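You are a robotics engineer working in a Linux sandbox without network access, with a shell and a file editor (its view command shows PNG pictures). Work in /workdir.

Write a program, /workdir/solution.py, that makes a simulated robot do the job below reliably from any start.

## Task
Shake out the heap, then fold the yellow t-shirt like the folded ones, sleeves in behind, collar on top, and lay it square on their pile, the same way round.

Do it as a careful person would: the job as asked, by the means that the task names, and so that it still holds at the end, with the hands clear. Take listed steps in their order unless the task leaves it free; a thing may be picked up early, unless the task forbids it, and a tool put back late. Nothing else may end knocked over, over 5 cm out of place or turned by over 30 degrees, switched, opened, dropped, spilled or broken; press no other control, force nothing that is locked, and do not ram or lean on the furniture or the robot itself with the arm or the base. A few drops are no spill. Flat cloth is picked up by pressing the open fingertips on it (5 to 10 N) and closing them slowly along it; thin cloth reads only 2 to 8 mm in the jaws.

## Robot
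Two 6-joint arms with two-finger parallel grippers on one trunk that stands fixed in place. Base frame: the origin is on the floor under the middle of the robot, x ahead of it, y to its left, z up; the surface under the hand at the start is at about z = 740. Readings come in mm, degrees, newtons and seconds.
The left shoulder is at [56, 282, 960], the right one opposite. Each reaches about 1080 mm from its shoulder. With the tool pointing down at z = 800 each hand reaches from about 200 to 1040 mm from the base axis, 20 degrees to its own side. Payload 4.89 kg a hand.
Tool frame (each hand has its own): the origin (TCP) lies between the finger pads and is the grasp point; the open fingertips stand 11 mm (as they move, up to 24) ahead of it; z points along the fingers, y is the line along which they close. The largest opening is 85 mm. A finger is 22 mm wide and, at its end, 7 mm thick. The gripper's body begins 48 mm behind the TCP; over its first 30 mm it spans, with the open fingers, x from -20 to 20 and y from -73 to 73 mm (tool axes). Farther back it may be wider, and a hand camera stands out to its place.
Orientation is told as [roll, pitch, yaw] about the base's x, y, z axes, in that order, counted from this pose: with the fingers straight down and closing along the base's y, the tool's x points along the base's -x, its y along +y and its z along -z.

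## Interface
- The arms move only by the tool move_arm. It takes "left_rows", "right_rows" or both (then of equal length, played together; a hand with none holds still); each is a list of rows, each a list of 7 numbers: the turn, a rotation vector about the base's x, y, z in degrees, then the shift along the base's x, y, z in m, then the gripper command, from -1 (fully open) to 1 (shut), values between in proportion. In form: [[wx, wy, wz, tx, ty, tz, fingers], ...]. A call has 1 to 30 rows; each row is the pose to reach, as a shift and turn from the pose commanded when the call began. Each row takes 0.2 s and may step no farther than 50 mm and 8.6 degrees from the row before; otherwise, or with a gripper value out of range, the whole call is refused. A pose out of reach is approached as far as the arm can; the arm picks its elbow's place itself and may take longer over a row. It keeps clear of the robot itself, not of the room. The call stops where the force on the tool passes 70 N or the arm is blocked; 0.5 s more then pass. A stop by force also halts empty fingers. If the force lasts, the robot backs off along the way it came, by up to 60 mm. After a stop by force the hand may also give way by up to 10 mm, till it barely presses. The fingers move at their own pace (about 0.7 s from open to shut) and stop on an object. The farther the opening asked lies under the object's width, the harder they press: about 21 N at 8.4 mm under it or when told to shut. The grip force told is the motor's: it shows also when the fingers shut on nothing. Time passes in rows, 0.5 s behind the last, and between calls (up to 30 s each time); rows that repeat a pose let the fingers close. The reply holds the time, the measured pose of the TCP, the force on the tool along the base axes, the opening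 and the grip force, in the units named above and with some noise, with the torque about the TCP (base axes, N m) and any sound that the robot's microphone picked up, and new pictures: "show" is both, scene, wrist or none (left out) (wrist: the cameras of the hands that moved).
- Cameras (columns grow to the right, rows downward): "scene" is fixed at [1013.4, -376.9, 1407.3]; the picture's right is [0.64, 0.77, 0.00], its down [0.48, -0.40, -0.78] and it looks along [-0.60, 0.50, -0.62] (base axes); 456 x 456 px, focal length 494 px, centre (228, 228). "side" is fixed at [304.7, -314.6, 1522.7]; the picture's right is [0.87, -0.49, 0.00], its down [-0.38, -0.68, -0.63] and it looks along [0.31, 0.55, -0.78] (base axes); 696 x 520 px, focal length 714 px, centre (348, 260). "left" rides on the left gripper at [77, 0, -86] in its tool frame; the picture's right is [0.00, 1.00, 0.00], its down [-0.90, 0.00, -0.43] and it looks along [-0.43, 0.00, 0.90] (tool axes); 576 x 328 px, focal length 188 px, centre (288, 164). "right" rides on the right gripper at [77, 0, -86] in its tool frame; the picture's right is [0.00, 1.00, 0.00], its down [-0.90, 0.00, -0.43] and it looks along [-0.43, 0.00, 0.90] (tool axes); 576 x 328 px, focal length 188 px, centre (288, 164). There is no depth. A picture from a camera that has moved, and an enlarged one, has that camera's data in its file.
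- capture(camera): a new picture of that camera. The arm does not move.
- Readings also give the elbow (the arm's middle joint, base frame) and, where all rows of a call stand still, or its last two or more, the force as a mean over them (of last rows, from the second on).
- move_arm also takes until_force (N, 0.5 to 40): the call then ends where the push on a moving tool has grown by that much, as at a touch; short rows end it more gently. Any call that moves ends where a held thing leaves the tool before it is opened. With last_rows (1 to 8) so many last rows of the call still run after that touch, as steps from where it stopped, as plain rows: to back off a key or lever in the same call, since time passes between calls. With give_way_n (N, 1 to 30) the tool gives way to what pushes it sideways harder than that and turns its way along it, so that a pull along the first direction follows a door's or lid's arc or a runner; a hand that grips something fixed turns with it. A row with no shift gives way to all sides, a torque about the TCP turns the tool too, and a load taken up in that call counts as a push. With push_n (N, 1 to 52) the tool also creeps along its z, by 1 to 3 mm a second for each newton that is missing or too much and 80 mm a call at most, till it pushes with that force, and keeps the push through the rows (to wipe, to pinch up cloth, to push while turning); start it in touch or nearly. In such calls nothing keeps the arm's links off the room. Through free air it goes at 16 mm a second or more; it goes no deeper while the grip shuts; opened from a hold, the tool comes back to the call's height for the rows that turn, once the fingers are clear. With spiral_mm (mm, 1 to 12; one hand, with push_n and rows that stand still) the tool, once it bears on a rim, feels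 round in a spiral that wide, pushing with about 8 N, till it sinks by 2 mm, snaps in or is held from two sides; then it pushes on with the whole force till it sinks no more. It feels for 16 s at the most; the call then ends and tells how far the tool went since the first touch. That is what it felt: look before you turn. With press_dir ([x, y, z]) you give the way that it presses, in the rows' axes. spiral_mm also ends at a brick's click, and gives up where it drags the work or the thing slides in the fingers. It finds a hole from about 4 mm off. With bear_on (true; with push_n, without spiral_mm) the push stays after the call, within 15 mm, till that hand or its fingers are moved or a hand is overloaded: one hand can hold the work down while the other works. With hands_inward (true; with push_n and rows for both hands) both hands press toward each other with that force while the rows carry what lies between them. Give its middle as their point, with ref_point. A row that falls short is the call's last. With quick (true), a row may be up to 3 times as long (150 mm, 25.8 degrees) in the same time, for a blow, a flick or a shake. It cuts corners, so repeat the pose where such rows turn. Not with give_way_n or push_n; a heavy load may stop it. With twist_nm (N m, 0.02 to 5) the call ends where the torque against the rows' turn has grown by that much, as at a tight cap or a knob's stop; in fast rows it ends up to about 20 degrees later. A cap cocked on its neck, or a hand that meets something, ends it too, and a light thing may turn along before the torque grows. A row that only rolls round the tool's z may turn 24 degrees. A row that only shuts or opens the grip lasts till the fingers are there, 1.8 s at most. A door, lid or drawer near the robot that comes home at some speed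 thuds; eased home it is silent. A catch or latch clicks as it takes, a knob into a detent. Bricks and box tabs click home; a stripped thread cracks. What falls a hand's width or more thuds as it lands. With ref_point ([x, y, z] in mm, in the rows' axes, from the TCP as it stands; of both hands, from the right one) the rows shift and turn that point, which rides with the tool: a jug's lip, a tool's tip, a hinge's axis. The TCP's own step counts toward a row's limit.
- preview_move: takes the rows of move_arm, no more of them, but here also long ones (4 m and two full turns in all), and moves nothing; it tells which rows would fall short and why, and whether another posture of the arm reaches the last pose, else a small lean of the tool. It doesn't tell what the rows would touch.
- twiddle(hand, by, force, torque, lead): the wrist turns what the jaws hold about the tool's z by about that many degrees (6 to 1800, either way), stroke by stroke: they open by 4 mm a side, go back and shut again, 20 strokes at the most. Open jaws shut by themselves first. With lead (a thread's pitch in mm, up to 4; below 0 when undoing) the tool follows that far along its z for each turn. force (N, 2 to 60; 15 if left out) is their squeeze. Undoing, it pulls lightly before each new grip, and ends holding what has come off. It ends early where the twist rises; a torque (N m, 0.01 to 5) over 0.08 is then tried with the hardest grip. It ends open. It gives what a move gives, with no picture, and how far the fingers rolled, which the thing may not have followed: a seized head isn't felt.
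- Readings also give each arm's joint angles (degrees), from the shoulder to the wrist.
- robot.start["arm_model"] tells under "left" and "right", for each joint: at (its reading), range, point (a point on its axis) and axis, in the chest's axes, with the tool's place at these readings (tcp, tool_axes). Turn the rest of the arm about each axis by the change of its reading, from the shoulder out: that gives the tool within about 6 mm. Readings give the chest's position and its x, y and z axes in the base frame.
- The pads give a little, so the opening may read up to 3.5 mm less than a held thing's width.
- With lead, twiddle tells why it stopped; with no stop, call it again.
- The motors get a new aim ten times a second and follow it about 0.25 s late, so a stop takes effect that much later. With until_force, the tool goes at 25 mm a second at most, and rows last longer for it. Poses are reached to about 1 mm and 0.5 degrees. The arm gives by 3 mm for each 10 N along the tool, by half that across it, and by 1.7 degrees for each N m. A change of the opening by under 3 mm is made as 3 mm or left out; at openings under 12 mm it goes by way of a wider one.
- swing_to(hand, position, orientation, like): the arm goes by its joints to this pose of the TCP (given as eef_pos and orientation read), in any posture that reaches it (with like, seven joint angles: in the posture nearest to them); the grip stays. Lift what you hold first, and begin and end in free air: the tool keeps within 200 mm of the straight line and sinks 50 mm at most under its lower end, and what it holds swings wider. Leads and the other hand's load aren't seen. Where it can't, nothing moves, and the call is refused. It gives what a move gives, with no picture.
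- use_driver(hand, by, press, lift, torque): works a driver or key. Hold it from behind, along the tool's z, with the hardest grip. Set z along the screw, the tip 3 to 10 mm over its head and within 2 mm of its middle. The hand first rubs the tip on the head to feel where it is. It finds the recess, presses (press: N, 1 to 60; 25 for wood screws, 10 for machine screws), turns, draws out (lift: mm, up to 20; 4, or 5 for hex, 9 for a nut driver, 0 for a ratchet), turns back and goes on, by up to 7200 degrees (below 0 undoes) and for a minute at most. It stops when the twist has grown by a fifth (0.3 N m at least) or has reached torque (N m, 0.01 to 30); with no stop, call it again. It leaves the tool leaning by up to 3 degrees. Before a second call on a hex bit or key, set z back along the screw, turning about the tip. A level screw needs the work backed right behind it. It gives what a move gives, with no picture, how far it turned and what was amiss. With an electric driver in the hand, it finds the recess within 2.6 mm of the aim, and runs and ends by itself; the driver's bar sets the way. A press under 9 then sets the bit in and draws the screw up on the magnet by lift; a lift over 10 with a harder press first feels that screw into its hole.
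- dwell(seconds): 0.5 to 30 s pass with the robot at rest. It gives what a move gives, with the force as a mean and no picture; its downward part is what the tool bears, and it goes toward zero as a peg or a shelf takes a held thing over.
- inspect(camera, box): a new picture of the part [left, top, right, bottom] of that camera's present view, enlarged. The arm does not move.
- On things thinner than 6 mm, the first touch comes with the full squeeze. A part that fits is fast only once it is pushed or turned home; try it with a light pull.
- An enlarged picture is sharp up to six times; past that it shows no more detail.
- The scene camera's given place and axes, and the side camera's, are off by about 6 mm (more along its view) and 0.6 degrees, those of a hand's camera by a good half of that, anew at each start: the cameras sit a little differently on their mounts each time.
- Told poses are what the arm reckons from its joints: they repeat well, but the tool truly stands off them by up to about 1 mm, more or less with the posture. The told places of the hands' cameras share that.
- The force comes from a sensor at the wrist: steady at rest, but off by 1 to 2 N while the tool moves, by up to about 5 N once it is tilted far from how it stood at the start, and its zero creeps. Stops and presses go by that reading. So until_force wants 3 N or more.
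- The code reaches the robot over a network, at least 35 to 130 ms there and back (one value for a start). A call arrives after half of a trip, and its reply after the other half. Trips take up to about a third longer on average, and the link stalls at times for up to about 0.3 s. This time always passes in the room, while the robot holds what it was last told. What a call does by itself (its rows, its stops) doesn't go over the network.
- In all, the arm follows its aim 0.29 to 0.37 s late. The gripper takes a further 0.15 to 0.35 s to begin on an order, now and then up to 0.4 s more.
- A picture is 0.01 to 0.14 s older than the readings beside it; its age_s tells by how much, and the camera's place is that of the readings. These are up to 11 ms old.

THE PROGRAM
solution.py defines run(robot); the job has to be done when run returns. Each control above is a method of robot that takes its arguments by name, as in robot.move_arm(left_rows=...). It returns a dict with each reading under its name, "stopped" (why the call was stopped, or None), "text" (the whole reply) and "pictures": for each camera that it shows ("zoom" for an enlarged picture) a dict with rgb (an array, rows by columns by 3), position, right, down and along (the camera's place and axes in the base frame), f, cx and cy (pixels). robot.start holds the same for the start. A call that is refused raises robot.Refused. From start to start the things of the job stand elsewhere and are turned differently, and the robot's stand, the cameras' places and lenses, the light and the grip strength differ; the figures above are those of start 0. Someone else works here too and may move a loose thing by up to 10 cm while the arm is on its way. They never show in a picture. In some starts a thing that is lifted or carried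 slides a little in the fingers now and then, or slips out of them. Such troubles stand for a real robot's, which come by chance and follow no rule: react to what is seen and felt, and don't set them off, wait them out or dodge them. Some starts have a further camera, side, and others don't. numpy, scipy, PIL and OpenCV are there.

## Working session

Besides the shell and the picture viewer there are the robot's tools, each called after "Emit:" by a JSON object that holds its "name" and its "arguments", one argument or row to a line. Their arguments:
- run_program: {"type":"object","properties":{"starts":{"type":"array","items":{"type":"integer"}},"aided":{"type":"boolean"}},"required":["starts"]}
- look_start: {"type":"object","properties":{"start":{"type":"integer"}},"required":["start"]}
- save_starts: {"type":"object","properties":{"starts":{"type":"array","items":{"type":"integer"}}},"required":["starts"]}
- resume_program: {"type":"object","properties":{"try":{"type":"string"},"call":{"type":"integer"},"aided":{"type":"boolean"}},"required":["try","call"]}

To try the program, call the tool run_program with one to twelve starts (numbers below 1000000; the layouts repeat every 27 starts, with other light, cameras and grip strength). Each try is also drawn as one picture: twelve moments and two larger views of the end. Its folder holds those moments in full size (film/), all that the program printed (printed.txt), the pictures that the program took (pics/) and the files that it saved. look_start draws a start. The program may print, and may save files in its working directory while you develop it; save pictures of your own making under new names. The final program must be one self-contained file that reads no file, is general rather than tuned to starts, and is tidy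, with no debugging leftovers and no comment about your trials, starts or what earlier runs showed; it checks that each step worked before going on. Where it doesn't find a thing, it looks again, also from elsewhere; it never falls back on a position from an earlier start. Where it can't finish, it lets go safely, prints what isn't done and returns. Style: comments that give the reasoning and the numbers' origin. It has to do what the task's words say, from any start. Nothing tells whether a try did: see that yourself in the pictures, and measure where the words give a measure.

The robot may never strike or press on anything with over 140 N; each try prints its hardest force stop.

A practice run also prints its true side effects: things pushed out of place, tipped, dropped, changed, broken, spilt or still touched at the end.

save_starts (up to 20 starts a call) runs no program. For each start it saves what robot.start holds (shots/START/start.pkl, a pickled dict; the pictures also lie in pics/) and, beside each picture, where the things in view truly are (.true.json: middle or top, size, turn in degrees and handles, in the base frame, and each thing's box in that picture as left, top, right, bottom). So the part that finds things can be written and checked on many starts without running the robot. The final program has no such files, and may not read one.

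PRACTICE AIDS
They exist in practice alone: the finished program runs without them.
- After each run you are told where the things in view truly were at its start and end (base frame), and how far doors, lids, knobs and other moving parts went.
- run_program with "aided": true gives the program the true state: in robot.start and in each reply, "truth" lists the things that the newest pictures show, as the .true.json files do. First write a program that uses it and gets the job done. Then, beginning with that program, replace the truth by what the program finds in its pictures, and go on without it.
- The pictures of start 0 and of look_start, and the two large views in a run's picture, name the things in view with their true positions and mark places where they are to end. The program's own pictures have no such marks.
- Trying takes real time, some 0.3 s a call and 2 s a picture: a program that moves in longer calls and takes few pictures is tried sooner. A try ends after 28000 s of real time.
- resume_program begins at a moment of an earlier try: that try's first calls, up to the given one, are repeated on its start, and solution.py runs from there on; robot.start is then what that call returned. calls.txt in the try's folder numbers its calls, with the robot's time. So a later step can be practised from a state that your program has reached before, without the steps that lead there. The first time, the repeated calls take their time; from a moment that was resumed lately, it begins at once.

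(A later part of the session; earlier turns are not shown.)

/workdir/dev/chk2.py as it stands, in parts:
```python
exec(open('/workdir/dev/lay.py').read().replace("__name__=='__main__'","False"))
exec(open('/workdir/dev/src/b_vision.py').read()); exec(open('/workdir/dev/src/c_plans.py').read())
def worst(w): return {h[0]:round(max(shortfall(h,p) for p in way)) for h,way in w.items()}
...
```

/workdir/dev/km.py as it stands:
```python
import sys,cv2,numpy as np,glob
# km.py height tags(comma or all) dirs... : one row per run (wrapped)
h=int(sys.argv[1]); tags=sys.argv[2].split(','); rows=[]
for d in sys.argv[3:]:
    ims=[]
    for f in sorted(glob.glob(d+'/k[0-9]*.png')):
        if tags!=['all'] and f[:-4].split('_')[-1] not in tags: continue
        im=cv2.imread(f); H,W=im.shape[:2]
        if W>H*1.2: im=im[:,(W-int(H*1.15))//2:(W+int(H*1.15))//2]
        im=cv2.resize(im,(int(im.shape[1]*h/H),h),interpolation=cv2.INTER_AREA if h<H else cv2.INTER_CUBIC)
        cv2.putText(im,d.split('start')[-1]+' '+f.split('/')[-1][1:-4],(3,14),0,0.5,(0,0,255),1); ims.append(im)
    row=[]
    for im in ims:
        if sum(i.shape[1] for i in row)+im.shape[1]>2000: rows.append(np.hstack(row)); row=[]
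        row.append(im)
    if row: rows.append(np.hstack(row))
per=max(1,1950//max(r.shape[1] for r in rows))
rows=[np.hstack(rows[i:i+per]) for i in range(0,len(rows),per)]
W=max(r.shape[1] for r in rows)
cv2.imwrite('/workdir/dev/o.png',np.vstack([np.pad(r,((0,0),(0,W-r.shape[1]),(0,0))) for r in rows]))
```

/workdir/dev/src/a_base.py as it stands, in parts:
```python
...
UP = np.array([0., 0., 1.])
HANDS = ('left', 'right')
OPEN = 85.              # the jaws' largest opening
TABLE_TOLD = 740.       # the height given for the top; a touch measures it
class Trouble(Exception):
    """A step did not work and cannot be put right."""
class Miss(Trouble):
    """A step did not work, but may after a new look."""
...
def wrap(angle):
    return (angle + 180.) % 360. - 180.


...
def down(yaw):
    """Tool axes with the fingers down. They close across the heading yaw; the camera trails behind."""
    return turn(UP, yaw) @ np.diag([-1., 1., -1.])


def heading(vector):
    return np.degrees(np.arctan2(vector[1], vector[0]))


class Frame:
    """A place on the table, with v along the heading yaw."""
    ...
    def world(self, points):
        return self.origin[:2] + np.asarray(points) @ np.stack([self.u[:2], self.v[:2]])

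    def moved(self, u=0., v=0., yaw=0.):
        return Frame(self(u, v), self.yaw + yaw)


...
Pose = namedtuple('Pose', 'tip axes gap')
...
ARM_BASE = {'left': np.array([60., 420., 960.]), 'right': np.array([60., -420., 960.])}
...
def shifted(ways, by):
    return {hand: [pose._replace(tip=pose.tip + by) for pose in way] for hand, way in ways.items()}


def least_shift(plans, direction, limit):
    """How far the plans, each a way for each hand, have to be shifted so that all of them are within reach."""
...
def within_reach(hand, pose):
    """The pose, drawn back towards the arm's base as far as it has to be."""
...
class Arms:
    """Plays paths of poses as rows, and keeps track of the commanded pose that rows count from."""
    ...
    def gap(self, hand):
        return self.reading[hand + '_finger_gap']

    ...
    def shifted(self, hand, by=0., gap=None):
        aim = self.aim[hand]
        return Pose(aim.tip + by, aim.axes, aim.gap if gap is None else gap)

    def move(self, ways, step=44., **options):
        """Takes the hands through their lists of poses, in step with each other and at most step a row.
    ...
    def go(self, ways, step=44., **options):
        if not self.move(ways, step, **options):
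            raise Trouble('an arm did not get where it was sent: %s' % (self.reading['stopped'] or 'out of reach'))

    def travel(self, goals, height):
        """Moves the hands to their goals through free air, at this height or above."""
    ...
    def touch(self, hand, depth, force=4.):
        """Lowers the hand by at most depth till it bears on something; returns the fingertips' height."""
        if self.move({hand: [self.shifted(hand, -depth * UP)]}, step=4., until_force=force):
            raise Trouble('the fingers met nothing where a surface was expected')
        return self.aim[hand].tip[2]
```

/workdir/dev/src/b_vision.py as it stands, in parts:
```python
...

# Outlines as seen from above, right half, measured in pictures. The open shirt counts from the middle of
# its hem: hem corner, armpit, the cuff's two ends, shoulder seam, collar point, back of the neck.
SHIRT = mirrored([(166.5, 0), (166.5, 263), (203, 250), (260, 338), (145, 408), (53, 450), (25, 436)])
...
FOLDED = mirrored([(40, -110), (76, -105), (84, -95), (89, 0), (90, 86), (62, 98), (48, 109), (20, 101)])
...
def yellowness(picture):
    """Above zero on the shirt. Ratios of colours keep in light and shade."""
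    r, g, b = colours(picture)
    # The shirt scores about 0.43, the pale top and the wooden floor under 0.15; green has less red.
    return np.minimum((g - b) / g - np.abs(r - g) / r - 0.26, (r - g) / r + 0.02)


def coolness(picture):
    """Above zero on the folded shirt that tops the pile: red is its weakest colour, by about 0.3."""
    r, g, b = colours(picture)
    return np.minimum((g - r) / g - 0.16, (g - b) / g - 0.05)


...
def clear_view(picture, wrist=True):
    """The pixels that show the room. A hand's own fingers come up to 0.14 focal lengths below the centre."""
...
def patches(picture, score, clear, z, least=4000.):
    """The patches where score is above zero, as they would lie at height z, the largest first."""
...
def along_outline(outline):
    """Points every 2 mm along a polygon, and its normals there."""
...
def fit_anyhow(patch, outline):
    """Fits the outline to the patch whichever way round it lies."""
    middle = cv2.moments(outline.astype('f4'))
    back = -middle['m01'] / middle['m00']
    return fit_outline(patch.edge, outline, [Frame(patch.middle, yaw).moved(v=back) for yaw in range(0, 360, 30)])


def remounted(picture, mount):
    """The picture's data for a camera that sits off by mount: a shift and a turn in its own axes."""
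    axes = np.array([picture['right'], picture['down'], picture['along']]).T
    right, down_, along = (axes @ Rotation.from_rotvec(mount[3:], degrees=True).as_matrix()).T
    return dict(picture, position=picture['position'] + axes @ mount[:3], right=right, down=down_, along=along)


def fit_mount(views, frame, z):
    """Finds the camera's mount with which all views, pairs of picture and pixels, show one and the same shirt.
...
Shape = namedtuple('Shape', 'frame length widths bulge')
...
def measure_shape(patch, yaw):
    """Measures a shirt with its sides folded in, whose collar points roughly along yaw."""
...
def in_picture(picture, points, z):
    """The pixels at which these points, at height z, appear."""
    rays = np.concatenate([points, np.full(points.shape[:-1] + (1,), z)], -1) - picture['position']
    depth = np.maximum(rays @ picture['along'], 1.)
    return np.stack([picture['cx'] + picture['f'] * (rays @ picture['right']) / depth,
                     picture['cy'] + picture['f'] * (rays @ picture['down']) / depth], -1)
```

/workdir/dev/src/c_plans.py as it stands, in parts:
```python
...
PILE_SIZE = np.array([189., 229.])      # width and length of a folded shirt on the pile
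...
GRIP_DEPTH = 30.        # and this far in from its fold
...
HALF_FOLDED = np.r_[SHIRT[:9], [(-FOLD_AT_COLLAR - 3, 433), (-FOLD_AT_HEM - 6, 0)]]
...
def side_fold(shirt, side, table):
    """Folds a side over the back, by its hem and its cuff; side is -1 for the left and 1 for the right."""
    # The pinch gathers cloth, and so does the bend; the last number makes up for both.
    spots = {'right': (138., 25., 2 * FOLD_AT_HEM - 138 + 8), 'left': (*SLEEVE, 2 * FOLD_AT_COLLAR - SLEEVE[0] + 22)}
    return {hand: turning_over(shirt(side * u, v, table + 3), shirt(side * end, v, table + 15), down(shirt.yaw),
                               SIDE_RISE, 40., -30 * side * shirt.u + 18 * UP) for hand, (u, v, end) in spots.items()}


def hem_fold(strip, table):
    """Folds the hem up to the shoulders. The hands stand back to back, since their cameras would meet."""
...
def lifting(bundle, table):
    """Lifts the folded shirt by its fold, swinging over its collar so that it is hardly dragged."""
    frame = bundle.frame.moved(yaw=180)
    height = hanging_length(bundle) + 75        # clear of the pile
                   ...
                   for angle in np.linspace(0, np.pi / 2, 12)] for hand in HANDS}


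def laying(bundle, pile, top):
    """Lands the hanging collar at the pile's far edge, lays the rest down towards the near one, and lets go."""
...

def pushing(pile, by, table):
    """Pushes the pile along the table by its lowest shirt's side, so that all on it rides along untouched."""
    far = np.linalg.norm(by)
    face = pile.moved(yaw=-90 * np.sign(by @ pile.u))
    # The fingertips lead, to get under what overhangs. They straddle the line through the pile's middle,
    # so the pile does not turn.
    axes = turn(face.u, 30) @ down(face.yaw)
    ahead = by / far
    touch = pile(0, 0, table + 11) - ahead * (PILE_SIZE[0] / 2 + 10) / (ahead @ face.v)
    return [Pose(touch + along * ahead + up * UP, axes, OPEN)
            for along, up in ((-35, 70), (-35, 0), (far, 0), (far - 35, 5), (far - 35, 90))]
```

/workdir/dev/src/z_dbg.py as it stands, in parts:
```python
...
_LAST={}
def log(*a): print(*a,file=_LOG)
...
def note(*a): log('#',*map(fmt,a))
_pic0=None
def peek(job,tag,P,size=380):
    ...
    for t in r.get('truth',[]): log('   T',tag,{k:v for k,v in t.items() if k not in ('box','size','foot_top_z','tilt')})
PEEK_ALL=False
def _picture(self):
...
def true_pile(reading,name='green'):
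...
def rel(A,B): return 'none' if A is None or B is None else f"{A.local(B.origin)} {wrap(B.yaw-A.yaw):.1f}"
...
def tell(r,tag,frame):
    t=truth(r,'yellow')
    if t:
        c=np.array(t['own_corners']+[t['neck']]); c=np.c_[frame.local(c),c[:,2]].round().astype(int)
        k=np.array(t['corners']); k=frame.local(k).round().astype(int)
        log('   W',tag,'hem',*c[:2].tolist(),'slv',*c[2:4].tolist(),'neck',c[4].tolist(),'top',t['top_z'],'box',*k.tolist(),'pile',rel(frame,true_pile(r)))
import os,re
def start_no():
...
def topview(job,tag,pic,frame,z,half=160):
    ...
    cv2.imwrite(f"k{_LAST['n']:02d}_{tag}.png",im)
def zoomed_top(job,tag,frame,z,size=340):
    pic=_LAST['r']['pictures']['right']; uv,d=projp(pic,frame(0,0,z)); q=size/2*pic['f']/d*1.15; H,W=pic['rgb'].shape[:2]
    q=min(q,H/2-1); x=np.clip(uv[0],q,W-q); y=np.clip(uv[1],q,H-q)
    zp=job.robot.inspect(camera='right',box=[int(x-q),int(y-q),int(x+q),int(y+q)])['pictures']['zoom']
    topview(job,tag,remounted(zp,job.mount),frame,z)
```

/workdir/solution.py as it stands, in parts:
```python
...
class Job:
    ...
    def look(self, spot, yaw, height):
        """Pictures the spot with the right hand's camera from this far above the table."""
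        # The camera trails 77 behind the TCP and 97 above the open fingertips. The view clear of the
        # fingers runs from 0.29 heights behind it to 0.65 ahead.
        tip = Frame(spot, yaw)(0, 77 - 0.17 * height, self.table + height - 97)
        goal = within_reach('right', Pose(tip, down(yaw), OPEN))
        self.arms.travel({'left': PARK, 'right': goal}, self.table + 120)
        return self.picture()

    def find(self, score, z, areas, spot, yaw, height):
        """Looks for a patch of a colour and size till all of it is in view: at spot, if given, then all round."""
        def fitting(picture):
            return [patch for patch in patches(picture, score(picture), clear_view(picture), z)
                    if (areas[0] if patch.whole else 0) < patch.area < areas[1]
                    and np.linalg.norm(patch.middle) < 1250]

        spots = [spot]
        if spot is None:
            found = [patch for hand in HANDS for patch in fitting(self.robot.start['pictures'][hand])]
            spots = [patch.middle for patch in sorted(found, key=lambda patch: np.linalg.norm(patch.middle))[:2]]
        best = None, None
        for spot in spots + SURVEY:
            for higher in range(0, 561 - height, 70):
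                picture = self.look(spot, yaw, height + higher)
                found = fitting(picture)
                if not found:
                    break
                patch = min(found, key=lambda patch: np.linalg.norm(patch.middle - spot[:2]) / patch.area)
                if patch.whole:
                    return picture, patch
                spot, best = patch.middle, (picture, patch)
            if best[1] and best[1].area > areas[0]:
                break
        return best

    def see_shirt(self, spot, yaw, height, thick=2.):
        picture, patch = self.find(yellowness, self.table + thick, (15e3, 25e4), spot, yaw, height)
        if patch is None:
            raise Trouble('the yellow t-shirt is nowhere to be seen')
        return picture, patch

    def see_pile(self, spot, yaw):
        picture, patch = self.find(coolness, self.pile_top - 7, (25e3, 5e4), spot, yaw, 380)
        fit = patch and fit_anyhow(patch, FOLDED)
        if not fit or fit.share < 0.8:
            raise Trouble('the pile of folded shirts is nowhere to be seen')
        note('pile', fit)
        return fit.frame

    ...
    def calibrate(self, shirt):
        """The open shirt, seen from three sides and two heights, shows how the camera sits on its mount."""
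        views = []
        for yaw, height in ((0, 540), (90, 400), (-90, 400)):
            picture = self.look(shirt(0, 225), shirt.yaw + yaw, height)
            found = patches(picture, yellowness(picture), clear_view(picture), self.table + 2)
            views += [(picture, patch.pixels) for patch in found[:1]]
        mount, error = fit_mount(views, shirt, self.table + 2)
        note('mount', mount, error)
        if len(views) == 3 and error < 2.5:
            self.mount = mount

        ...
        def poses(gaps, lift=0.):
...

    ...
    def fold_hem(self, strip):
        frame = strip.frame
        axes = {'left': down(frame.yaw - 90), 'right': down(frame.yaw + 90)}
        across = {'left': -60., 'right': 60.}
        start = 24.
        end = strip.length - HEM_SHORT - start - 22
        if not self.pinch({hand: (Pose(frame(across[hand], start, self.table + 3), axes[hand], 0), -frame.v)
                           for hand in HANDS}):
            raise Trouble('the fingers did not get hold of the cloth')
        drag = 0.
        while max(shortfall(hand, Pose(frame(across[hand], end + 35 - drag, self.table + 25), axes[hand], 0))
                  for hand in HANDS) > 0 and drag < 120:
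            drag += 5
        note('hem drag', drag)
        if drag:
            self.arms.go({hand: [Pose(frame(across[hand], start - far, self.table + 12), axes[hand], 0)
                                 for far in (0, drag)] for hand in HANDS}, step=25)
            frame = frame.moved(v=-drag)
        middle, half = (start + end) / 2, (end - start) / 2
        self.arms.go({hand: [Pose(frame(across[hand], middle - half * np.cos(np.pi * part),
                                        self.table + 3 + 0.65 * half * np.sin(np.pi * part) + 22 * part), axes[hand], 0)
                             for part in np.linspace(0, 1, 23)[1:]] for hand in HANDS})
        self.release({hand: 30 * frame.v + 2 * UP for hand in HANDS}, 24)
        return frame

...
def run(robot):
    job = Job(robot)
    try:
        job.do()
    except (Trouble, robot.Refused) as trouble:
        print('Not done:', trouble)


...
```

```bash
cd /workdir; python3 - <<'E'
s=open('dev/src/c_plans.py').read()
s=s[:s.index('def pushing')].rstrip()+'\n'
open('dev/src/c_plans.py','w').write(s)
E
cat > dev/src/d_job.py <<'E'


# ---------------------------------------------------------------- the job

PARK = Pose(np.array([430., 330., 950.]), down(0), OPEN)    # the left hand, out of the right camera's way
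SURVEY = [(550., -100.), (650., -450.), (450., 200.), (400., -500.)]    # these views cover all within reach
TRIES = 3


def again(step, *arguments):
    """Runs a step that begins with a look, and repeats it where it misses."""
    for _ in range(TRIES - 1):
        try:
            return step(*arguments)
        except Miss as miss:
            print('Trying again:', miss)
    return step(*arguments)


class Job:
    def __init__(self, robot):
        self.robot = robot
        self.arms = Arms(robot)
        self.mount = np.zeros(6)
        self.table = TABLE_TOLD
        self.pile_top = TABLE_TOLD + 42.    # two shirts, until a touch tells
        self.last_seen = None               # the shirt's edge in the latest look, and its height

    # ------------------------------------------------------------ looking

    def picture(self):
        return remounted(self.robot.capture(camera='right')['pictures']['right'], self.mount)

    def look(self, spot, yaw, height):
        """Pictures the spot with the right hand's camera from this far above the table."""
        # The camera trails 77 behind the TCP and 97 above the open fingertips. The view clear of the
        # fingers runs from 0.29 heights behind it to 0.65 ahead.
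        tip = Frame(spot, yaw)(0, 77 - 0.17 * height, self.table + height - 97)
        goal = within_reach('right', Pose(tip, down(yaw), OPEN))
        self.arms.travel({'left': PARK, 'right': goal}, self.table + 120)
        return self.picture()

    def find(self, score, z, areas, spot, yaw, height):
        """Looks for a patch of a colour and size till all of it is in view: at spot, if given, then all round."""
        def fitting(picture):
            return [patch for patch in patches(picture, score(picture), clear_view(picture), z)
                    if (areas[0] if patch.whole else 0) < patch.area < areas[1]
                    and np.linalg.norm(patch.middle) < 1250]

        spots = [spot]
        if spot is None:
            found = [patch for hand in HANDS for patch in fitting(self.robot.start['pictures'][hand])]
            spots = [patch.middle for patch in sorted(found, key=lambda patch: np.linalg.norm(patch.middle))[:2]]
        best = None
        for spot in spots + SURVEY:
            for higher in range(0, 561 - height, 70):
                found = fitting(self.look(spot, yaw, height + higher))
                if not found:
                    break
                best = min(found, key=lambda patch: np.linalg.norm(patch.middle - spot[:2]) / patch.area)
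                if best.whole:
                    return best
                spot = best.middle
            if best and best.area > areas[0]:
                break
        return best

    def see_shirt(self, spot, yaw, height, thick=2.):
        patch = self.find(yellowness, self.table + thick, (15e3, 25e4), spot, yaw, height)
        if patch is None:
            raise Trouble('the yellow t-shirt is nowhere to be seen')
        self.last_seen = patch.edge, self.table + thick
        return patch

    def see_flat(self, outline, guess=None):
        """Fits the outline of the open or half-folded shirt."""
        for _ in range(3):
            spot, yaw = (None, 0.) if guess is None else (guess(0, 225), wrap(2 * guess.yaw) / 2)
            patch = self.see_shirt(spot, yaw, 540)
            fit = fit_anyhow(patch, outline)
            note('shirt', fit, patch.whole)
            guess = fit.frame
            if patch.whole:
                break
        return fit

    def see_shape(self, spot, yaw, view, thick):
        shape = measure_shape(self.see_shirt(spot, view, 380, thick), yaw)
        note('shape', shape)
        return shape

    def see_pile(self, guess=None):
        spot, yaw = (None, 0.) if guess is None else (guess.origin, wrap(guess.yaw - 90))
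        patch = self.find(coolness, self.pile_top - 7, (25e3, 5e4), spot, yaw, 380)
        fit = patch and fit_anyhow(patch, FOLDED)
        if not fit or fit.share < 0.8:
            raise Trouble('the pile of folded shirts is nowhere to be seen')
        note('pile', fit)
        return fit.frame

    def calibrate(self, shirt):
        """The open shirt, seen from three sides and two heights, shows how the camera sits on its mount."""
        views = []
        for yaw, height in ((0, 540), (90, 400), (-90, 400)):
            picture = self.look(shirt(0, 225), shirt.yaw + yaw, height)
            found = patches(picture, yellowness(picture), clear_view(picture), self.table + 2)
            views += [(picture, patch.pixels) for patch in found[:1]]
        mount, error = fit_mount(views, shirt, self.table + 2)
        note('mount', mount, error)
        if len(views) == 3 and error < 2.5:
            self.mount = mount

    def check_unmoved(self):
        """From just above the shirt: is its edge still where it was seen? Someone may have moved it since."""
        edge, z = self.last_seen
        picture = self.picture()
        share = edge_share(picture, yellowness(picture), edge, z)
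        note('unmoved', share)
        if share < 0.4:
            raise Miss('the shirt is no longer where it was seen')

    # ------------------------------------------------------------ handling cloth

    def feel(self, spot, yaw, z):
        """Sets the open fingers of the right hand on a thing expected at height z, and returns its height."""
        self.arms.travel({'right': Pose(np.r_[spot[:2], z + 20], down(yaw), OPEN)}, z + 60)
        return self.arms.touch('right', 50)

    def slide(self, start, end, yaw, z, force, by=0.):
        """Presses the open fingers on a thing's middle and slides it over the table, turning it by so much."""
        arms = self.arms
        level = self.feel(start, yaw, z)
        way = [Pose(np.r_[(start + part * (end - start))[:2], level], down(yaw + part * by), OPEN)
               for part in np.linspace(0, 1, 2 + int(abs(by) / 8.3))]
        arms.go({'right': way[:1] * 2 + way}, step=12, push_n=force, press_dir=[0, 0, -1])
        arms.go({'right': [arms.shifted('right', 50 * UP)]}, step=25)

    def check_hold(self):
        # Empty jaws read under 1, cloth 2 to 8.
        if any(self.arms.gap(hand) < 1.5 for hand in HANDS):
            self.let_go()
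            raise Miss('the fingers do not hold the cloth')

    def let_go(self):
        """Opens the hands where they are, after lowering what they hold to the table, and lifts them off."""
        arms = self.arms
        shut = [hand for hand in HANDS if arms.aim[hand].gap < 10]
        drop = min([arms.aim[hand].tip[2] - self.table - 25 for hand in shut], default=0.)
        if drop > 0:
            arms.move({hand: [arms.shifted(hand, -drop * UP)] for hand in shut}, step=10, until_force=6)
        arms.move({hand: [arms.shifted(hand, 3 * UP, max(arms.aim[hand].gap, 30.))] * 4
                   + [arms.shifted(hand, max(0., self.table + 150 - arms.aim[hand].tip[2]) * UP, OPEN)]
                   for hand in HANDS}, step=15)

    def pinch(self, poses, outward, gap=40.):
        """Takes up the cloth's edge, which lies outward of the poses where the shut fingers are to end.

        One finger stays on the cloth while the other sweeps the edge to it.
        """
        def ways(gaps, lift):
            return {hand: [Pose(pose.tip + outward * now / 2 + lift * UP, pose.axes, now) for now in gaps]
                    for hand, pose in poses.items()}

        self.arms.travel({hand: way[0] for hand, way in ways([gap], 50).items()}, self.table + 70)
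        self.check_unmoved()
        self.arms.go(ways([gap], 3), step=20)
        self.arms.go(ways([gap] * 3 + list(np.linspace(gap, 0, 8)[1:]) + [0, 0], 3), push_n=6, press_dir=[0, 0, -1])
        self.check_hold()

    def release(self, ways):
        """Plays the last three poses of the ways: opens the fingers, waits for them, and draws them off."""
        self.arms.go({hand: [way[-3]] * 4 + way[-2:] for hand, way in ways.items()}, step=14)

    def fold(self, ways, outward, drag):
        """Makes a fold, after dragging the shirt outward by so much where the arms would be too short."""
        self.pinch({hand: way[0] for hand, way in ways.items()}, outward)
        if drag:
            self.arms.go({hand: [way[0]._replace(tip=way[0].tip + far * outward + 5 * UP) for far in (0, drag)]
                          for hand, way in ways.items()}, step=25)
        ways = shifted(ways, drag * outward)
        self.arms.go({hand: way[1:-3] for hand, way in ways.items()})
        self.check_hold()
        self.release(ways)

    # ------------------------------------------------------------ the steps

    def fold_left(self, guess):
        shirt, share, cover, _ = self.see_flat(SHIRT, guess)
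        if min(share, cover) < 0.8:
            raise Trouble('the shirt does not lie open')
        ways = side_fold(shirt, -1, self.table)
        # The left hand has to reach the right cuff next, with 35 to spare for the open jaws and the drag's error.
        drag = least_shift([ways, side_fold(shirt.moved(u=35), 1, self.table)], -shirt.u, 190)
        note('drag', drag)
        self.fold(ways, -shirt.u, drag)
        return shirt.moved(u=-drag)

    def fold_right(self, guess):
        shirt, share, cover, _ = self.see_flat(HALF_FOLDED, guess)
        peek(self, 'half', shirt.moved(u=80, v=225), 2, 260)
        if min(share, cover) < 0.7:
            raise Trouble('the left side is not folded in')
        self.fold(side_fold(shirt, 1, self.table), shirt.u, 0.)
        return shirt

    def fold_hem(self, guess):
        strip = self.see_shape(guess(0, 225), guess.yaw, guess.yaw + 90, 6)
        peek(self, 'sleeves', strip.frame.moved(v=320), 5)
        if strip.length < 400 or max(strip.widths) > PILE_SIZE[0] + 25:
            raise Trouble('the sides are not folded in')
        ways = hem_fold(strip, self.table)
        drag = least_shift([ways], -strip.frame.v, 100)
        note('hem drag', drag)
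        self.fold(ways, -strip.frame.v, drag)
        return strip.frame.moved(v=strip.length * 3 / 4 - drag)

    def see_bundle(self, middle):
        bundle = self.see_shape(middle.origin, middle.yaw, wrap(2 * middle.yaw) / 2, 10)
        if np.abs(np.r_[bundle.widths, bundle.length] - PILE_SIZE[[0, 0, 1]]).max() > 45:
            raise Trouble('the folded shirt is not of the size of those on the pile')
        return bundle

    def turn_round(self, middle, pile):
        """Lifted by its fold and laid down the other way, the shirt is turned over, collar on top. For the collar
        to point as on the pile then, it has to point the opposite way before; so it is turned on the table first.
        """
        bundle = self.see_bundle(middle)
        start = bundle.frame.moved(v=bundle.length / 2 - 10)
        end = start.moved(u=20, v=-50, yaw=-180)
        self.slide(start.origin, end.origin, start.yaw, self.table + 15, 4, -180)
        return end

    def bring_near(self, pile, bundle):
        """Slides the pile towards the left arm till both hands can lay the shirt on it."""
        for _ in range(TRIES):
            towards = Frame(pile.origin, heading(ARM_BASE['left'] - pile.origin)).v
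            far = least_shift([laying(bundle, pile, self.pile_top)], towards, 250)
            note('near', far)
            if not far:
                return pile
            goal = Frame(pile.origin + (far + 15) * towards, pile.yaw)
            self.slide(pile.origin, goal.origin, pile.yaw - 90, self.pile_top, PILE_FORCE)
            pile = self.see_pile(goal)
        raise Trouble('the pile is out of reach')

    def pick_up(self, middle):
        bundle = self.see_bundle(middle)
        peek(self, 'bundle', bundle.frame.moved(v=114), 10)
        arms = self.arms
        ways = lifting(bundle, self.table)

        def jaws(gaps, lift=0.):
            return {hand: [Pose(way[0].tip - bundle.frame.v * gap / 2 + lift * UP, way[0].axes, gap) for gap in gaps]
                    for hand, way in ways.items()}

        # The fold is soft enough to press by position: 5 above the table it gives 3 to 7 N.
        wide = GRIP_DEPTH + 26
        arms.travel({hand: way[0] for hand, way in jaws([wide], 55).items()}, self.table + 70)
        self.check_unmoved()
        arms.go(jaws([wide], 15), step=20)
        arms.go(jaws([wide] * 3), step=5)
        arms.go(jaws(list(np.linspace(wide, 0, 9)[1:]) + [0] * 3))
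        self.check_hold()
        arms.go({hand: way[1:] for hand, way in ways.items()})
        self.check_hold()
        return bundle

    def lay(self, bundle, pile):
        ways = laying(bundle, pile, self.pile_top)
        self.arms.go({hand: way[:1] for hand, way in ways.items()}, step=30)
        self.check_hold()
        picture = self.picture()
        note('pile from hang', edge_share(picture, coolness(picture), pile.world(along_outline(FOLDED)[0]), self.pile_top - 7))
        peek(self, 'hang', pile)
        self.arms.go({hand: way[1:-3] for hand, way in ways.items()}, step=22)
        self.release(ways)

    def do(self):
        shirt = self.see_flat(SHIRT).frame
        note('table', self.feel(shirt(0, 225), shirt.yaw, self.table + 3))
        self.calibrate(shirt)
        pile = self.see_pile()
        shirt = again(self.fold_left, shirt)
        shirt = again(self.fold_right, shirt)
        middle = again(self.fold_hem, shirt)
        middle = self.turn_round(middle, pile)
        home = self.see_pile(pile)
        note('pile top', self.feel(home.origin, home.yaw - 90, self.pile_top))
        self.pile_top = 780.
        pile = self.bring_near(home, Shape(None, PILE_SIZE[1], None, None))
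        bundle = again(self.pick_up, middle)
        self.lay(bundle, pile)
        thick = self.pile_top + 10 - self.table
        laid = self.see_shape(pile.origin, pile.yaw, pile.yaw - 90, thick)
        peek(self, 'pile', pile, thick)
        if np.linalg.norm(home.origin - pile.origin) > 1:
            self.slide(pile.origin, home.origin, pile.yaw - 90, self.pile_top + 20, BACK_FORCE)
            laid = self.see_shape(home.origin, pile.yaw, pile.yaw - 90, thick)
            peek(self, 'home', Frame(home.origin, pile.yaw), thick)


PILE_FORCE = 6.
BACK_FORCE = 4.


def run(robot):
    job = Job(robot)
    try:
        job.do()
    except (Trouble, robot.Refused) as trouble:
        print('Not done:', trouble)
        job.let_go()
E
cat >> dev/src/b_vision.py <<'E'


def edge_share(picture, score, edge, z):
    """Of those edge points that the picture should show, the part where it shows a border of the colour."""
    pixels = in_picture(picture, edge, z).astype(int)
    clear = clear_view(picture)
    inside = np.all((pixels >= 0) & (pixels < clear.shape[::-1]), 1)
    inside[inside] = clear[pixels[inside, 1], pixels[inside, 0]]
    seen = [patch.edge for patch in patches(picture, score, clear, z, 300.) if len(patch.edge)]
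    if not seen or not inside.any():
        return float(not inside.any())
    return np.mean(cKDTree(np.concatenate(seen)).query(edge[inside])[0] < 12)
E
python3 - <<'E'
s=open('/workdir/dev/src/z_dbg.py').read()
a=s.index('_pic0=None'); b=s.index('PEEK_ALL=False')
s=s[:a]+'''def peek(job,tag,frame,thick=None,half=160):
    if thick is not None: zoomed_top(job,tag,frame,job.table+thick,half*2.1,half)
    tell(_LAST['r'],tag,frame)
'''+s[b:]
s=s.replace("def zoomed_top(job,tag,frame,z,size=340):","def zoomed_top(job,tag,frame,z,size=340,half=160):")
s=s.replace("topview(job,tag,remounted(zp,job.mount),frame,z)","topview(job,tag,remounted(zp,job.mount),frame,z,half)")
s=s.replace("'pile',rel(frame,true_pile(r)))","'pile',rel(frame,true_pile(r)),'blue',rel(frame,true_pile(r,'blue')))")
s+='''
_run0=run
VARS=[{}]
def run(robot):
    import traceback
    V=pick_variant(); log('# V',V); globals().update(V)
    try: main(robot)
    except Exception as e:
        log(traceback.format_exc()); print('EXC',repr(e)[:150])
def main(robot): _run0(robot)
def pick_variant(): return VARS[(start_no()//27)%len(VARS)]
'''
open('/workdir/dev/src/z_dbg.py','w').write(s)
E
cat > dev/b.sh <<'E'
#!/bin/bash
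cd /workdir/dev/src; cat a_base.py b_vision.py c_plans.py d_job.py z_dbg.py "$@" > /workdir/solution.py; cd /workdir; python3 -m py_compile solution.py && echo built
E
chmod +x dev/b.sh; dev/b.sh
```

```text
built
```

Emit:
{"name": "run_program", "arguments": {
  "starts": [0,2,4,6,9,12,14,15,18,20,24,25],
  "aided": true
}}

```text
start 0: the program ran to its end; ended at 142 s after 74 calls; force stops 0; side effects: kid pile was pushed out of place; picture: runs/023_start0/film.png
truly, at the start (base frame, mm): yellow t-shirt middle [579.0, -50.0, 742.0], its own corners (two of the hem, then the upper outer ends) [[529.0, -331.0, 742.0], [297.0, -92.0, 742.0], [486.0, 211.0, 743.0], [837.0, -151.0, 743.0]], the middle of its top edge [725.0, 91.0, 742.0], 100% lying open; folded green t-shirt middle [764.0, -405.0, 771.0], turned -34.0 degrees; folded blue t-shirt middle [773.0, -395.0, 750.0], turned -37.0 degrees
truly, at the end (base frame, mm): yellow t-shirt middle [571.0, 4.0, 752.0], its own corners (two of the hem, then the upper outer ends) [[507.0, -65.0, 746.0], [526.0, -85.0, 744.0], [523.0, 21.0, 753.0], [591.0, -56.0, 757.0]], the middle of its top edge [497.0, -86.0, 742.0], 26% lying open; folded green t-shirt middle [716.0, -351.0, 771.0], turned -35.0 degrees; folded blue t-shirt middle [729.0, -346.0, 750.0], turned -38.0 degrees
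Not done: the pile is out of reach

start 2: the program ran to its end; ended at 164 s after 84 calls; force stops 0; side effects: kid pile was pushed out of place; picture: runs/023_start2/film.png
truly, at the start (base frame, mm): yellow t-shirt middle [574.0, -29.0, 742.0], its own corners (two of the hem, then the upper outer ends) [[562.0, -314.0, 742.0], [300.0, -109.0, 742.0], [446.0, 217.0, 743.0], [843.0, -94.0, 743.0]], the middle of its top edge [699.0, 131.0, 742.0], 100% lying open; folded green t-shirt middle [793.0, -417.0, 771.0], turned -30.0 degrees; folded blue t-shirt middle [801.0, -407.0, 750.0], turned -33.0 degrees
truly, at the end (base frame, mm): yellow t-shirt middle [777.0, -397.0, 784.0], its own corners (two of the hem, then the upper outer ends) [[782.0, -317.0, 786.0], [870.0, -378.0, 757.0], [793.0, -326.0, 788.0], [849.0, -369.0, 773.0]], the middle of its top edge [858.0, -309.0, 768.0], 27% lying open; folded green t-shirt middle [727.0, -342.0, 771.0], turned -39.0 degrees; folded blue t-shirt middle [740.0, -339.0, 750.0], turned -36.0 degrees

start 4: the program ran to its end; ended at 176 s after 84 calls; force stops 0; side effects: kid pile was pushed out of place; picture: runs/023_start4/film.png
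truly, at the start (base frame, mm): yellow t-shirt middle [645.0, -82.0, 742.0], its own corners (two of the hem, then the upper outer ends) [[601.0, -364.0, 742.0], [364.0, -130.0, 742.0], [545.0, 177.0, 743.0], [905.0, -177.0, 742.0]], the middle of its top edge [787.0, 63.0, 742.0], 100% lying open; folded green t-shirt middle [807.0, -448.0, 771.0], turned -44.0 degrees; folded blue t-shirt middle [819.0, -445.0, 750.0], turned -46.0 degrees
truly, at the end (base frame, mm): yellow t-shirt middle [794.0, -442.0, 789.0], its own corners (two of the hem, then the upper outer ends) [[826.0, -342.0, 784.0], [878.0, -435.0, 783.0], [803.0, -372.0, 797.0], [872.0, -437.0, 787.0]], the middle of its top edge [892.0, -366.0, 769.0], 27% lying open; folded green t-shirt middle [761.0, -401.0, 771.0], turned -53.0 degrees; folded blue t-shirt middle [779.0, -408.0, 750.0], turned -55.0 degrees

start 6: the program ran to its end; ended at 39 s after 21 calls; force stops 0; side effects: none; picture: runs/023_start6/film.png
truly, at the start (base frame, mm): yellow t-shirt middle [656.0, -30.0, 742.0], its own corners (two of the hem, then the upper outer ends) [[606.0, -311.0, 742.0], [374.0, -73.0, 742.0], [562.0, 230.0, 743.0], [914.0, -131.0, 743.0]], the middle of its top edge [801.0, 111.0, 742.0], 100% lying open; folded green t-shirt middle [893.0, -380.0, 771.0], turned -38.0 degrees; folded blue t-shirt middle [904.0, -371.0, 750.0], turned -40.0 degrees
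truly, at the end (base frame, mm): yellow t-shirt middle [656.0, -30.0, 742.0], its own corners (two of the hem, then the upper outer ends) [[606.0, -311.0, 742.0], [374.0, -72.0, 742.0], [562.0, 230.0, 743.0], [914.0, -131.0, 742.0]], the middle of its top edge [801.0, 111.0, 742.0], 100% lying open
Not done: the pile of folded shirts is nowhere to be seen

start 9: the program ran to its end; ended at 148 s after 72 calls; force stops 0; side effects: kid pile was pushed out of place; picture: runs/023_start9/film.png
truly, at the start (base frame, mm): yellow t-shirt middle [622.0, -125.0, 742.0], its own corners (two of the hem, then the upper outer ends) [[556.0, -403.0, 742.0], [338.0, -152.0, 742.0], [543.0, 140.0, 743.0], [873.0, -241.0, 742.0]], the middle of its top edge [775.0, 7.0, 742.0], 100% lying open; folded green t-shirt middle [850.0, -467.0, 771.0], turned -51.0 degrees; folded blue t-shirt middle [867.0, -471.0, 750.0], turned -54.0 degrees
truly, at the end (base frame, mm): yellow t-shirt middle [557.0, -7.0, 752.0], its own corners (two of the hem, then the upper outer ends) [[480.0, -74.0, 744.0], [507.0, -90.0, 744.0], [497.0, 12.0, 749.0], [575.0, -55.0, 756.0]], the middle of its top edge [477.0, -91.0, 742.0], 26% lying open; folded green t-shirt middle [768.0, -382.0, 771.0], turned -66.0 degrees; folded blue t-shirt middle [781.0, -388.0, 750.0], turned -67.0 degrees
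Not done: the pile is out of reach

start 12: the program ran to its end; ended at 149 s after 76 calls; force stops 0; side effects: kid pile was pushed out of place; picture: runs/023_start12/film.png
truly, at the start (base frame, mm): yellow t-shirt middle [671.0, -33.0, 742.0], its own corners (two of the hem, then the upper outer ends) [[621.0, -314.0, 742.0], [389.0, -75.0, 742.0], [578.0, 228.0, 743.0], [929.0, -135.0, 743.0]], the middle of its top edge [817.0, 108.0, 742.0], 100% lying open; folded green t-shirt middle [882.0, -359.0, 771.0], turned -59.0 degrees; folded blue t-shirt middle [896.0, -362.0, 750.0], turned -61.0 degrees
truly, at the end (base frame, mm): yellow t-shirt middle [611.0, 69.0, 753.0], its own corners (two of the hem, then the upper outer ends) [[547.0, -9.0, 746.0], [564.0, -10.0, 743.0], [563.0, 81.0, 751.0], [630.0, 13.0, 759.0]], the middle of its top edge [540.0, -18.0, 742.0], 25% lying open; folded green t-shirt middle [823.0, -302.0, 771.0], turned -63.0 degrees; folded blue t-shirt middle [846.0, -317.0, 750.0], turned -65.0 degrees
Not done: the pile is out of reach

start 14: the program ran to its end; ended at 148 s after 72 calls; force stops 0; side effects: kid pile was pushed out of place; picture: runs/023_start14/film.png
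truly, at the start (base frame, mm): yellow t-shirt middle [605.0, -57.0, 742.0], its own corners (two of the hem, then the upper outer ends) [[586.0, -342.0, 742.0], [329.0, -130.0, 742.0], [484.0, 192.0, 743.0], [873.0, -130.0, 743.0]], the middle of its top edge [734.0, 99.0, 742.0], 100% lying open; folded green t-shirt middle [798.0, -428.0, 771.0], turned -25.0 degrees; folded blue t-shirt middle [808.0, -420.0, 750.0], turned -28.0 degrees
truly, at the end (base frame, mm): yellow t-shirt middle [576.0, 5.0, 752.0], its own corners (two of the hem, then the upper outer ends) [[523.0, -70.0, 744.0], [536.0, -88.0, 744.0], [526.0, 7.0, 752.0], [598.0, -50.0, 756.0]], the middle of its top edge [516.0, -95.0, 742.0], 26% lying open; folded green t-shirt middle [686.0, -300.0, 771.0], turned -23.0 degrees; folded blue t-shirt middle [698.0, -293.0, 750.0], turned -26.0 degrees
Not done: the pile is out of reach

start 15: the program ran to its end; ended at 188 s after 92 calls; force stops 0; side effects: kid pile was pushed out of place; picture: runs/023_start15/film.png
truly, at the start (base frame, mm): yellow t-shirt middle [658.0, -86.0, 742.0], its own corners (two of the hem, then the upper outer ends) [[608.0, -367.0, 742.0], [376.0, -129.0, 742.0], [564.0, 175.0, 743.0], [916.0, -187.0, 743.0]], the middle of its top edge [803.0, 55.0, 742.0], 100% lying open; folded green t-shirt middle [856.0, -486.0, 771.0], turned -36.0 degrees; folded blue t-shirt middle [865.0, -476.0, 750.0], turned -38.0 degrees
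truly, at the end (base frame, mm): yellow t-shirt middle [787.0, -415.0, 781.0], its own corners (two of the hem, then the upper outer ends) [[781.0, -330.0, 783.0], [855.0, -377.0, 763.0], [798.0, -344.0, 794.0], [856.0, -401.0, 762.0]], the middle of its top edge [874.0, -324.0, 767.0], 28% lying open; folded green t-shirt middle [733.0, -347.0, 771.0], turned -36.0 degrees; folded blue t-shirt middle [751.0, -347.0, 750.0], turned -39.0 degrees

start 18: the program ran to its end; ended at 155 s after 76 calls; force stops 0; side effects: kid pile was pushed out of place; picture: runs/023_start18/film.png
truly, at the start (base frame, mm): yellow t-shirt middle [620.0, -117.0, 742.0], its own corners (two of the hem, then the upper outer ends) [[561.0, -396.0, 742.0], [336.0, -150.0, 742.0], [535.0, 146.0, 743.0], [874.0, -227.0, 743.0]], the middle of its top edge [770.0, 19.0, 742.0], 100% lying open; folded green t-shirt middle [876.0, -505.0, 771.0], turned -35.0 degrees; folded blue t-shirt middle [886.0, -495.0, 750.0], turned -38.0 degrees
truly, at the end (base frame, mm): yellow t-shirt middle [562.0, -6.0, 752.0], its own corners (two of the hem, then the upper outer ends) [[495.0, -70.0, 744.0], [527.0, -101.0, 748.0], [510.0, 9.0, 752.0], [577.0, -61.0, 757.0]], the middle of its top edge [487.0, -95.0, 742.0], 26% lying open; folded green t-shirt middle [725.0, -330.0, 771.0], turned -32.0 degrees; folded blue t-shirt middle [751.0, -338.0, 750.0], turned -34.0 degrees
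Not done: the pile is out of reach

start 20: the program ran to its end; ended at 170 s after 85 calls; force stops 0; side effects: none; picture: runs/023_start20/film.png
truly, at the start (base frame, mm): yellow t-shirt middle [625.0, 52.0, 742.0], its own corners (two of the hem, then the upper outer ends) [[576.0, -229.0, 742.0], [343.0, 10.0, 742.0], [531.0, 313.0, 743.0], [884.0, -48.0, 743.0]], the middle of its top edge [770.0, 194.0, 742.0], 100% lying open; folded green t-shirt middle [843.0, -354.0, 771.0], turned -42.0 degrees; folded blue t-shirt middle [856.0, -349.0, 750.0], turned -45.0 degrees
truly, at the end (base frame, mm): yellow t-shirt middle [832.0, -348.0, 795.0], its own corners (two of the hem, then the upper outer ends) [[851.0, -279.0, 783.0], [906.0, -325.0, 786.0], [830.0, -295.0, 803.0], [906.0, -350.0, 798.0]], the middle of its top edge [915.0, -255.0, 770.0], 28% lying open; folded green t-shirt middle [828.0, -339.0, 771.0], turned -44.0 degrees; folded blue t-shirt middle [841.0, -337.0, 750.0], turned -47.0 degrees

start 24: the program ran to its end; ended at 177 s after 92 calls; force stops 0; side effects: kid pile was pushed out of place; picture: runs/023_start24/film.png
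truly, at the start (base frame, mm): yellow t-shirt middle [612.0, -58.0, 742.0], its own corners (two of the hem, then the upper outer ends) [[575.0, -341.0, 742.0], [332.0, -113.0, 742.0], [507.0, 199.0, 743.0], [875.0, -147.0, 743.0]], the middle of its top edge [751.0, 90.0, 742.0], 100% lying open; folded green t-shirt middle [807.0, -431.0, 771.0], turned -22.0 degrees; folded blue t-shirt middle [818.0, -425.0, 750.0], turned -24.0 degrees
truly, at the end (base frame, mm): yellow t-shirt middle [756.0, -371.0, 780.0], its own corners (two of the hem, then the upper outer ends) [[719.0, -261.0, 791.0], [818.0, -306.0, 761.0], [739.0, -303.0, 795.0], [813.0, -324.0, 769.0]], the middle of its top edge [825.0, -280.0, 755.0], 25% lying open; folded green t-shirt middle [682.0, -290.0, 771.0], turned -21.0 degrees; folded blue t-shirt middle [711.0, -302.0, 750.0], turned -24.0 degrees

start 25: the program ran to its end; ended at 181 s after 92 calls; force stops 0; side effects: kid pile was pushed out of place; picture: runs/023_start25/film.png
truly, at the start (base frame, mm): yellow t-shirt middle [622.0, -55.0, 742.0], its own corners (two of the hem, then the upper outer ends) [[586.0, -338.0, 742.0], [342.0, -111.0, 742.0], [516.0, 201.0, 743.0], [885.0, -143.0, 743.0]], the middle of its top edge [760.0, 93.0, 742.0], 100% lying open; folded green t-shirt middle [855.0, -397.0, 771.0], turned -68.0 degrees; folded blue t-shirt middle [863.0, -398.0, 750.0], turned -70.0 degrees
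truly, at the end (base frame, mm): yellow t-shirt middle [845.0, -380.0, 784.0], its own corners (two of the hem, then the upper outer ends) [[894.0, -299.0, 783.0], [933.0, -387.0, 758.0], [889.0, -322.0, 791.0], [917.0, -395.0, 776.0]], the middle of its top edge [937.0, -342.0, 745.0], 25% lying open; folded green t-shirt middle [792.0, -330.0, 771.0], turned -67.0 degrees; folded blue t-shirt middle [801.0, -332.0, 750.0], turned -70.0 degrees
```

```bash
cd /workdir; cat runs/023_start6/log.txt | cut -c1-200 | tail -12; grep -h -E "^# (table|pile top|unmoved|pile from|drag|hem drag)" runs/023_*/log.txt | sort | awk '{k=$2 ($3 ~ /^[a-z]/ ? $3:""); a[k]=a[k]" "$NF} END{for(k in a) print k":"a[k]}'; for d in runs/023_*; do echo "${d##*start}: $(grep '# shirt' $d/log.txt | tail -1 | sed 's/.*share/share/') $(grep '# shape' $d/log.txt | sed 's/.*length=//' | tr '\n' '|')"; done; python3 dev/km.py 240 sleeves,bundle,pile,half runs/023_*
```

```text
  [   7r   8.5s] n=12 ok=True  | r tip [652.2 -31.2 763.5] miss 1.0 F [ 0.1  0.2 -0.2] g 85.2/0.1 sf -53
  [  13r  10.6s] n=13 ok=False {'until_force': 4.0} | r tip [652.2 -30.9 743.5] miss 30.5 F [0.  0.2 2.1] g 85.2/0.9 sf -206
# table 743.47
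  [  19r  13.8s] n=12 ok=True  | l tip [429.9 329.7 950.1] miss 0.3 F [ 0.3 -0.1 -0.7] g 85.2/0.1 sf -450 | r tip [ 640.2  -42.  1182.9] miss 0.5 F [-0.3  0.   0. ] g 85.2/0.1 sf -53
  [  22r  17.4s] n=14 ok=True  | l tip [429.8 329.7 950.1] miss 0.4 F [ 0.3  0.  -0.8] g 85.2/0.1 sf -450 | r tip [ 645.   -24.7 1042.5] miss 0.6 F [-0.3  0.2  0.4] g 85.2/0.0 sf -54
  [  27r  23.0s] n=24 ok=True  | l tip [430.5 330.4 950. ] miss 0.7 F [ 0.4 -0.2 -0.4] g 85.2/0.1 sf -450 | r tip [ 658.2  -37.8 1043.1] miss 0.7 F [-0.3  0.4  0.1] g 85.2/0.1 sf -119
# mount [-0.3  3.7 -4.4  0.4 -0.1 -0.1] 1.19
  [  30r  25.5s] n=8 ok=True  | l tip [429.9 329.8 950. ] miss 0.2 F [-0.1  0.   0.3] g 85.2/0.0 sf -450 | r tip [ 562.3 -100.  1023.5] miss 0.5 F [0.1 0.8 0.4] g 85.2/0.0 sf -116
  [  33r  28.7s] n=12 ok=True  | l tip [429.9 329.8 950. ] miss 0.2 F [-0.1  0.3  0.2] g 85.2/0.0 sf -449 | r tip [ 662.4 -450.5 1022.1] miss 1.0 F [0.1 0.9 0.2] g 85.2/0.0 sf -222
  [  37r  33.2s] n=18 ok=True  | l tip [429.4 330.3 950.1] miss 0.7 F [-0.3  0.1  0. ] g 85.2/0.1 sf -449 | r tip [ 461.9  200.1 1023.8] miss 0.9 F [0.7 0.3 0.1] g 85.2/0.1 sf -101
  [  40r  37.6s] n=18 ok=True  | l tip [430.4 329.5 949.9] miss 0.7 F [-0.2 -0.1 -0.2] g 85.2/0.0 sf -450 | r tip [ 412.5 -499.9 1022.7] miss 0.4 F [-0.2  0.9  0.1] g 85.2/0.1 sf -100
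  [  42r  39.4s] n=5 ok=True  | l tip [430.4 329.5 949.8] miss 0.1 F [-0.4  0.6 -0.6] g 85.2/0.1 sf -448 | r tip [ 412.7 -500.  1022.7] miss 0.2 F [-0.1  0.5  0.4] g 85.2/0.1 sf -408
table: 742.27 742.77 742.97 742.97 743.07 743.27 743.27 743.37 743.47 743.57 743.77 744.07
drag: 100.00 130.00 140.00 140.00 150.00 150.00 40.00 45.00 65.00 85.00 95.00
unmoved: 0.86 0.87 0.87 0.87 0.87 0.88 0.89 0.91 0.93 0.95 0.98 0.99 0.99 0.99 1.00 1.00 1.00 1.00 1.00 1.00 1.00 1.00 1.00 1.00 1.00 1.00 1.00 1.00 1.00 1.00 1.00 1.00 1.00 1.00 1.00 1.00 1.00 1.00 1.00
hemdrag: 0.00 0.00 0.00 0.00 0.00 0.00 0.00 0.00 0.00 0.00 15.00
pilefrom: 0.67 0.68 0.69 0.69 0.70 0.75
piletop: 780.47 780.77 780.87 781.27 781.37 781.37 781.47 781.67 781.97 781.97 781.97
0: share=1.00 cover=0.99 error=2.18) True 446.18 widths=[159.8 168.6] bulge=1.18)|224.74 widths=[173.8 170.5] bulge=1.22)|
12: share=1.00 cover=1.00 error=1.87) True 443.74 widths=[159.  172.8] bulge=1.67)|220.79 widths=[166.  172.5] bulge=2.27)|
14: share=1.00 cover=0.99 error=2.07) True 444.16 widths=[162.9 174.1] bulge=1.32)|227.64 widths=[173.2 175.7] bulge=1.41)|
15: share=1.00 cover=1.00 error=2.17) True 443.01 widths=[163.7 173.2] bulge=1.56)|226.70 widths=[173.8 173.8] bulge=2.21)|232.94 widths=[172.8 172.4] bulge=1.59)|239.81 widths=[171.5 208.9] bulge=2.20)|241.94 widths=[145.3 195. ] bulge=2.63)|
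18: share=1.00 cover=1.00 error=1.91) True 444.71 widths=[163.2 175.6] bulge=1.01)|226.93 widths=[176.  174.1] bulge=0.96)|
2: share=0.96 cover=0.94 error=2.53) True 444.92 widths=[163.6 167.7] bulge=2.21)|228.57 widths=[174.4 164.2] bulge=1.47)|234.81 widths=[172.  165.1] bulge=1.47)|235.98 widths=[169.8 217.5] bulge=3.34)|241.38 widths=[153.8 188.2] bulge=4.56)|
20: share=1.00 cover=1.00 error=2.37) True 443.30 widths=[169.6 169.9] bulge=1.10)|231.44 widths=[173.4 171.2] bulge=3.84)|237.70 widths=[172.  171.8] bulge=1.91)|231.76 widths=[169.7 198.6] bulge=3.91)|232.79 widths=[175.6 200.6] bulge=2.56)|
24: share=1.00 cover=1.00 error=2.04) True 444.30 widths=[163.3 176.1] bulge=1.26)|223.54 widths=[174.4 176.8] bulge=0.88)|230.07 widths=[174.4 177.2] bulge=0.75)|236.41 widths=[168.6 212.5] bulge=1.93)|206.62 widths=[146.3 206.7] bulge=3.83)|
25: share=1.00 cover=1.00 error=1.63) True 443.70 widths=[162.4 174.7] bulge=1.02)|223.28 widths=[174.6 173.2] bulge=1.39)|229.08 widths=[173.5 172.4] bulge=1.50)|228.88 widths=[172.4 205.4] bulge=2.80)|219.90 widths=[139.7 182.8] bulge=2.45)|
4: share=1.00 cover=1.00 error=1.60) True 444.08 widths=[162.6 172. ] bulge=1.24)|226.45 widths=[173.3 174.3] bulge=1.84)|232.23 widths=[172.4 172.9] bulge=1.55)|240.49 widths=[172.  190.8] bulge=2.82)|234.59 widths=[151.3 185.5] bulge=2.53)|
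6: share=1.00 cover=1.00 error=2.29) True 
9: share=1.00 cover=1.00 error=1.66) True 445.37 widths=[163.7 173.9] bulge=2.35)|227.44 widths=[174.1 172.2] bulge=1.03)|
```

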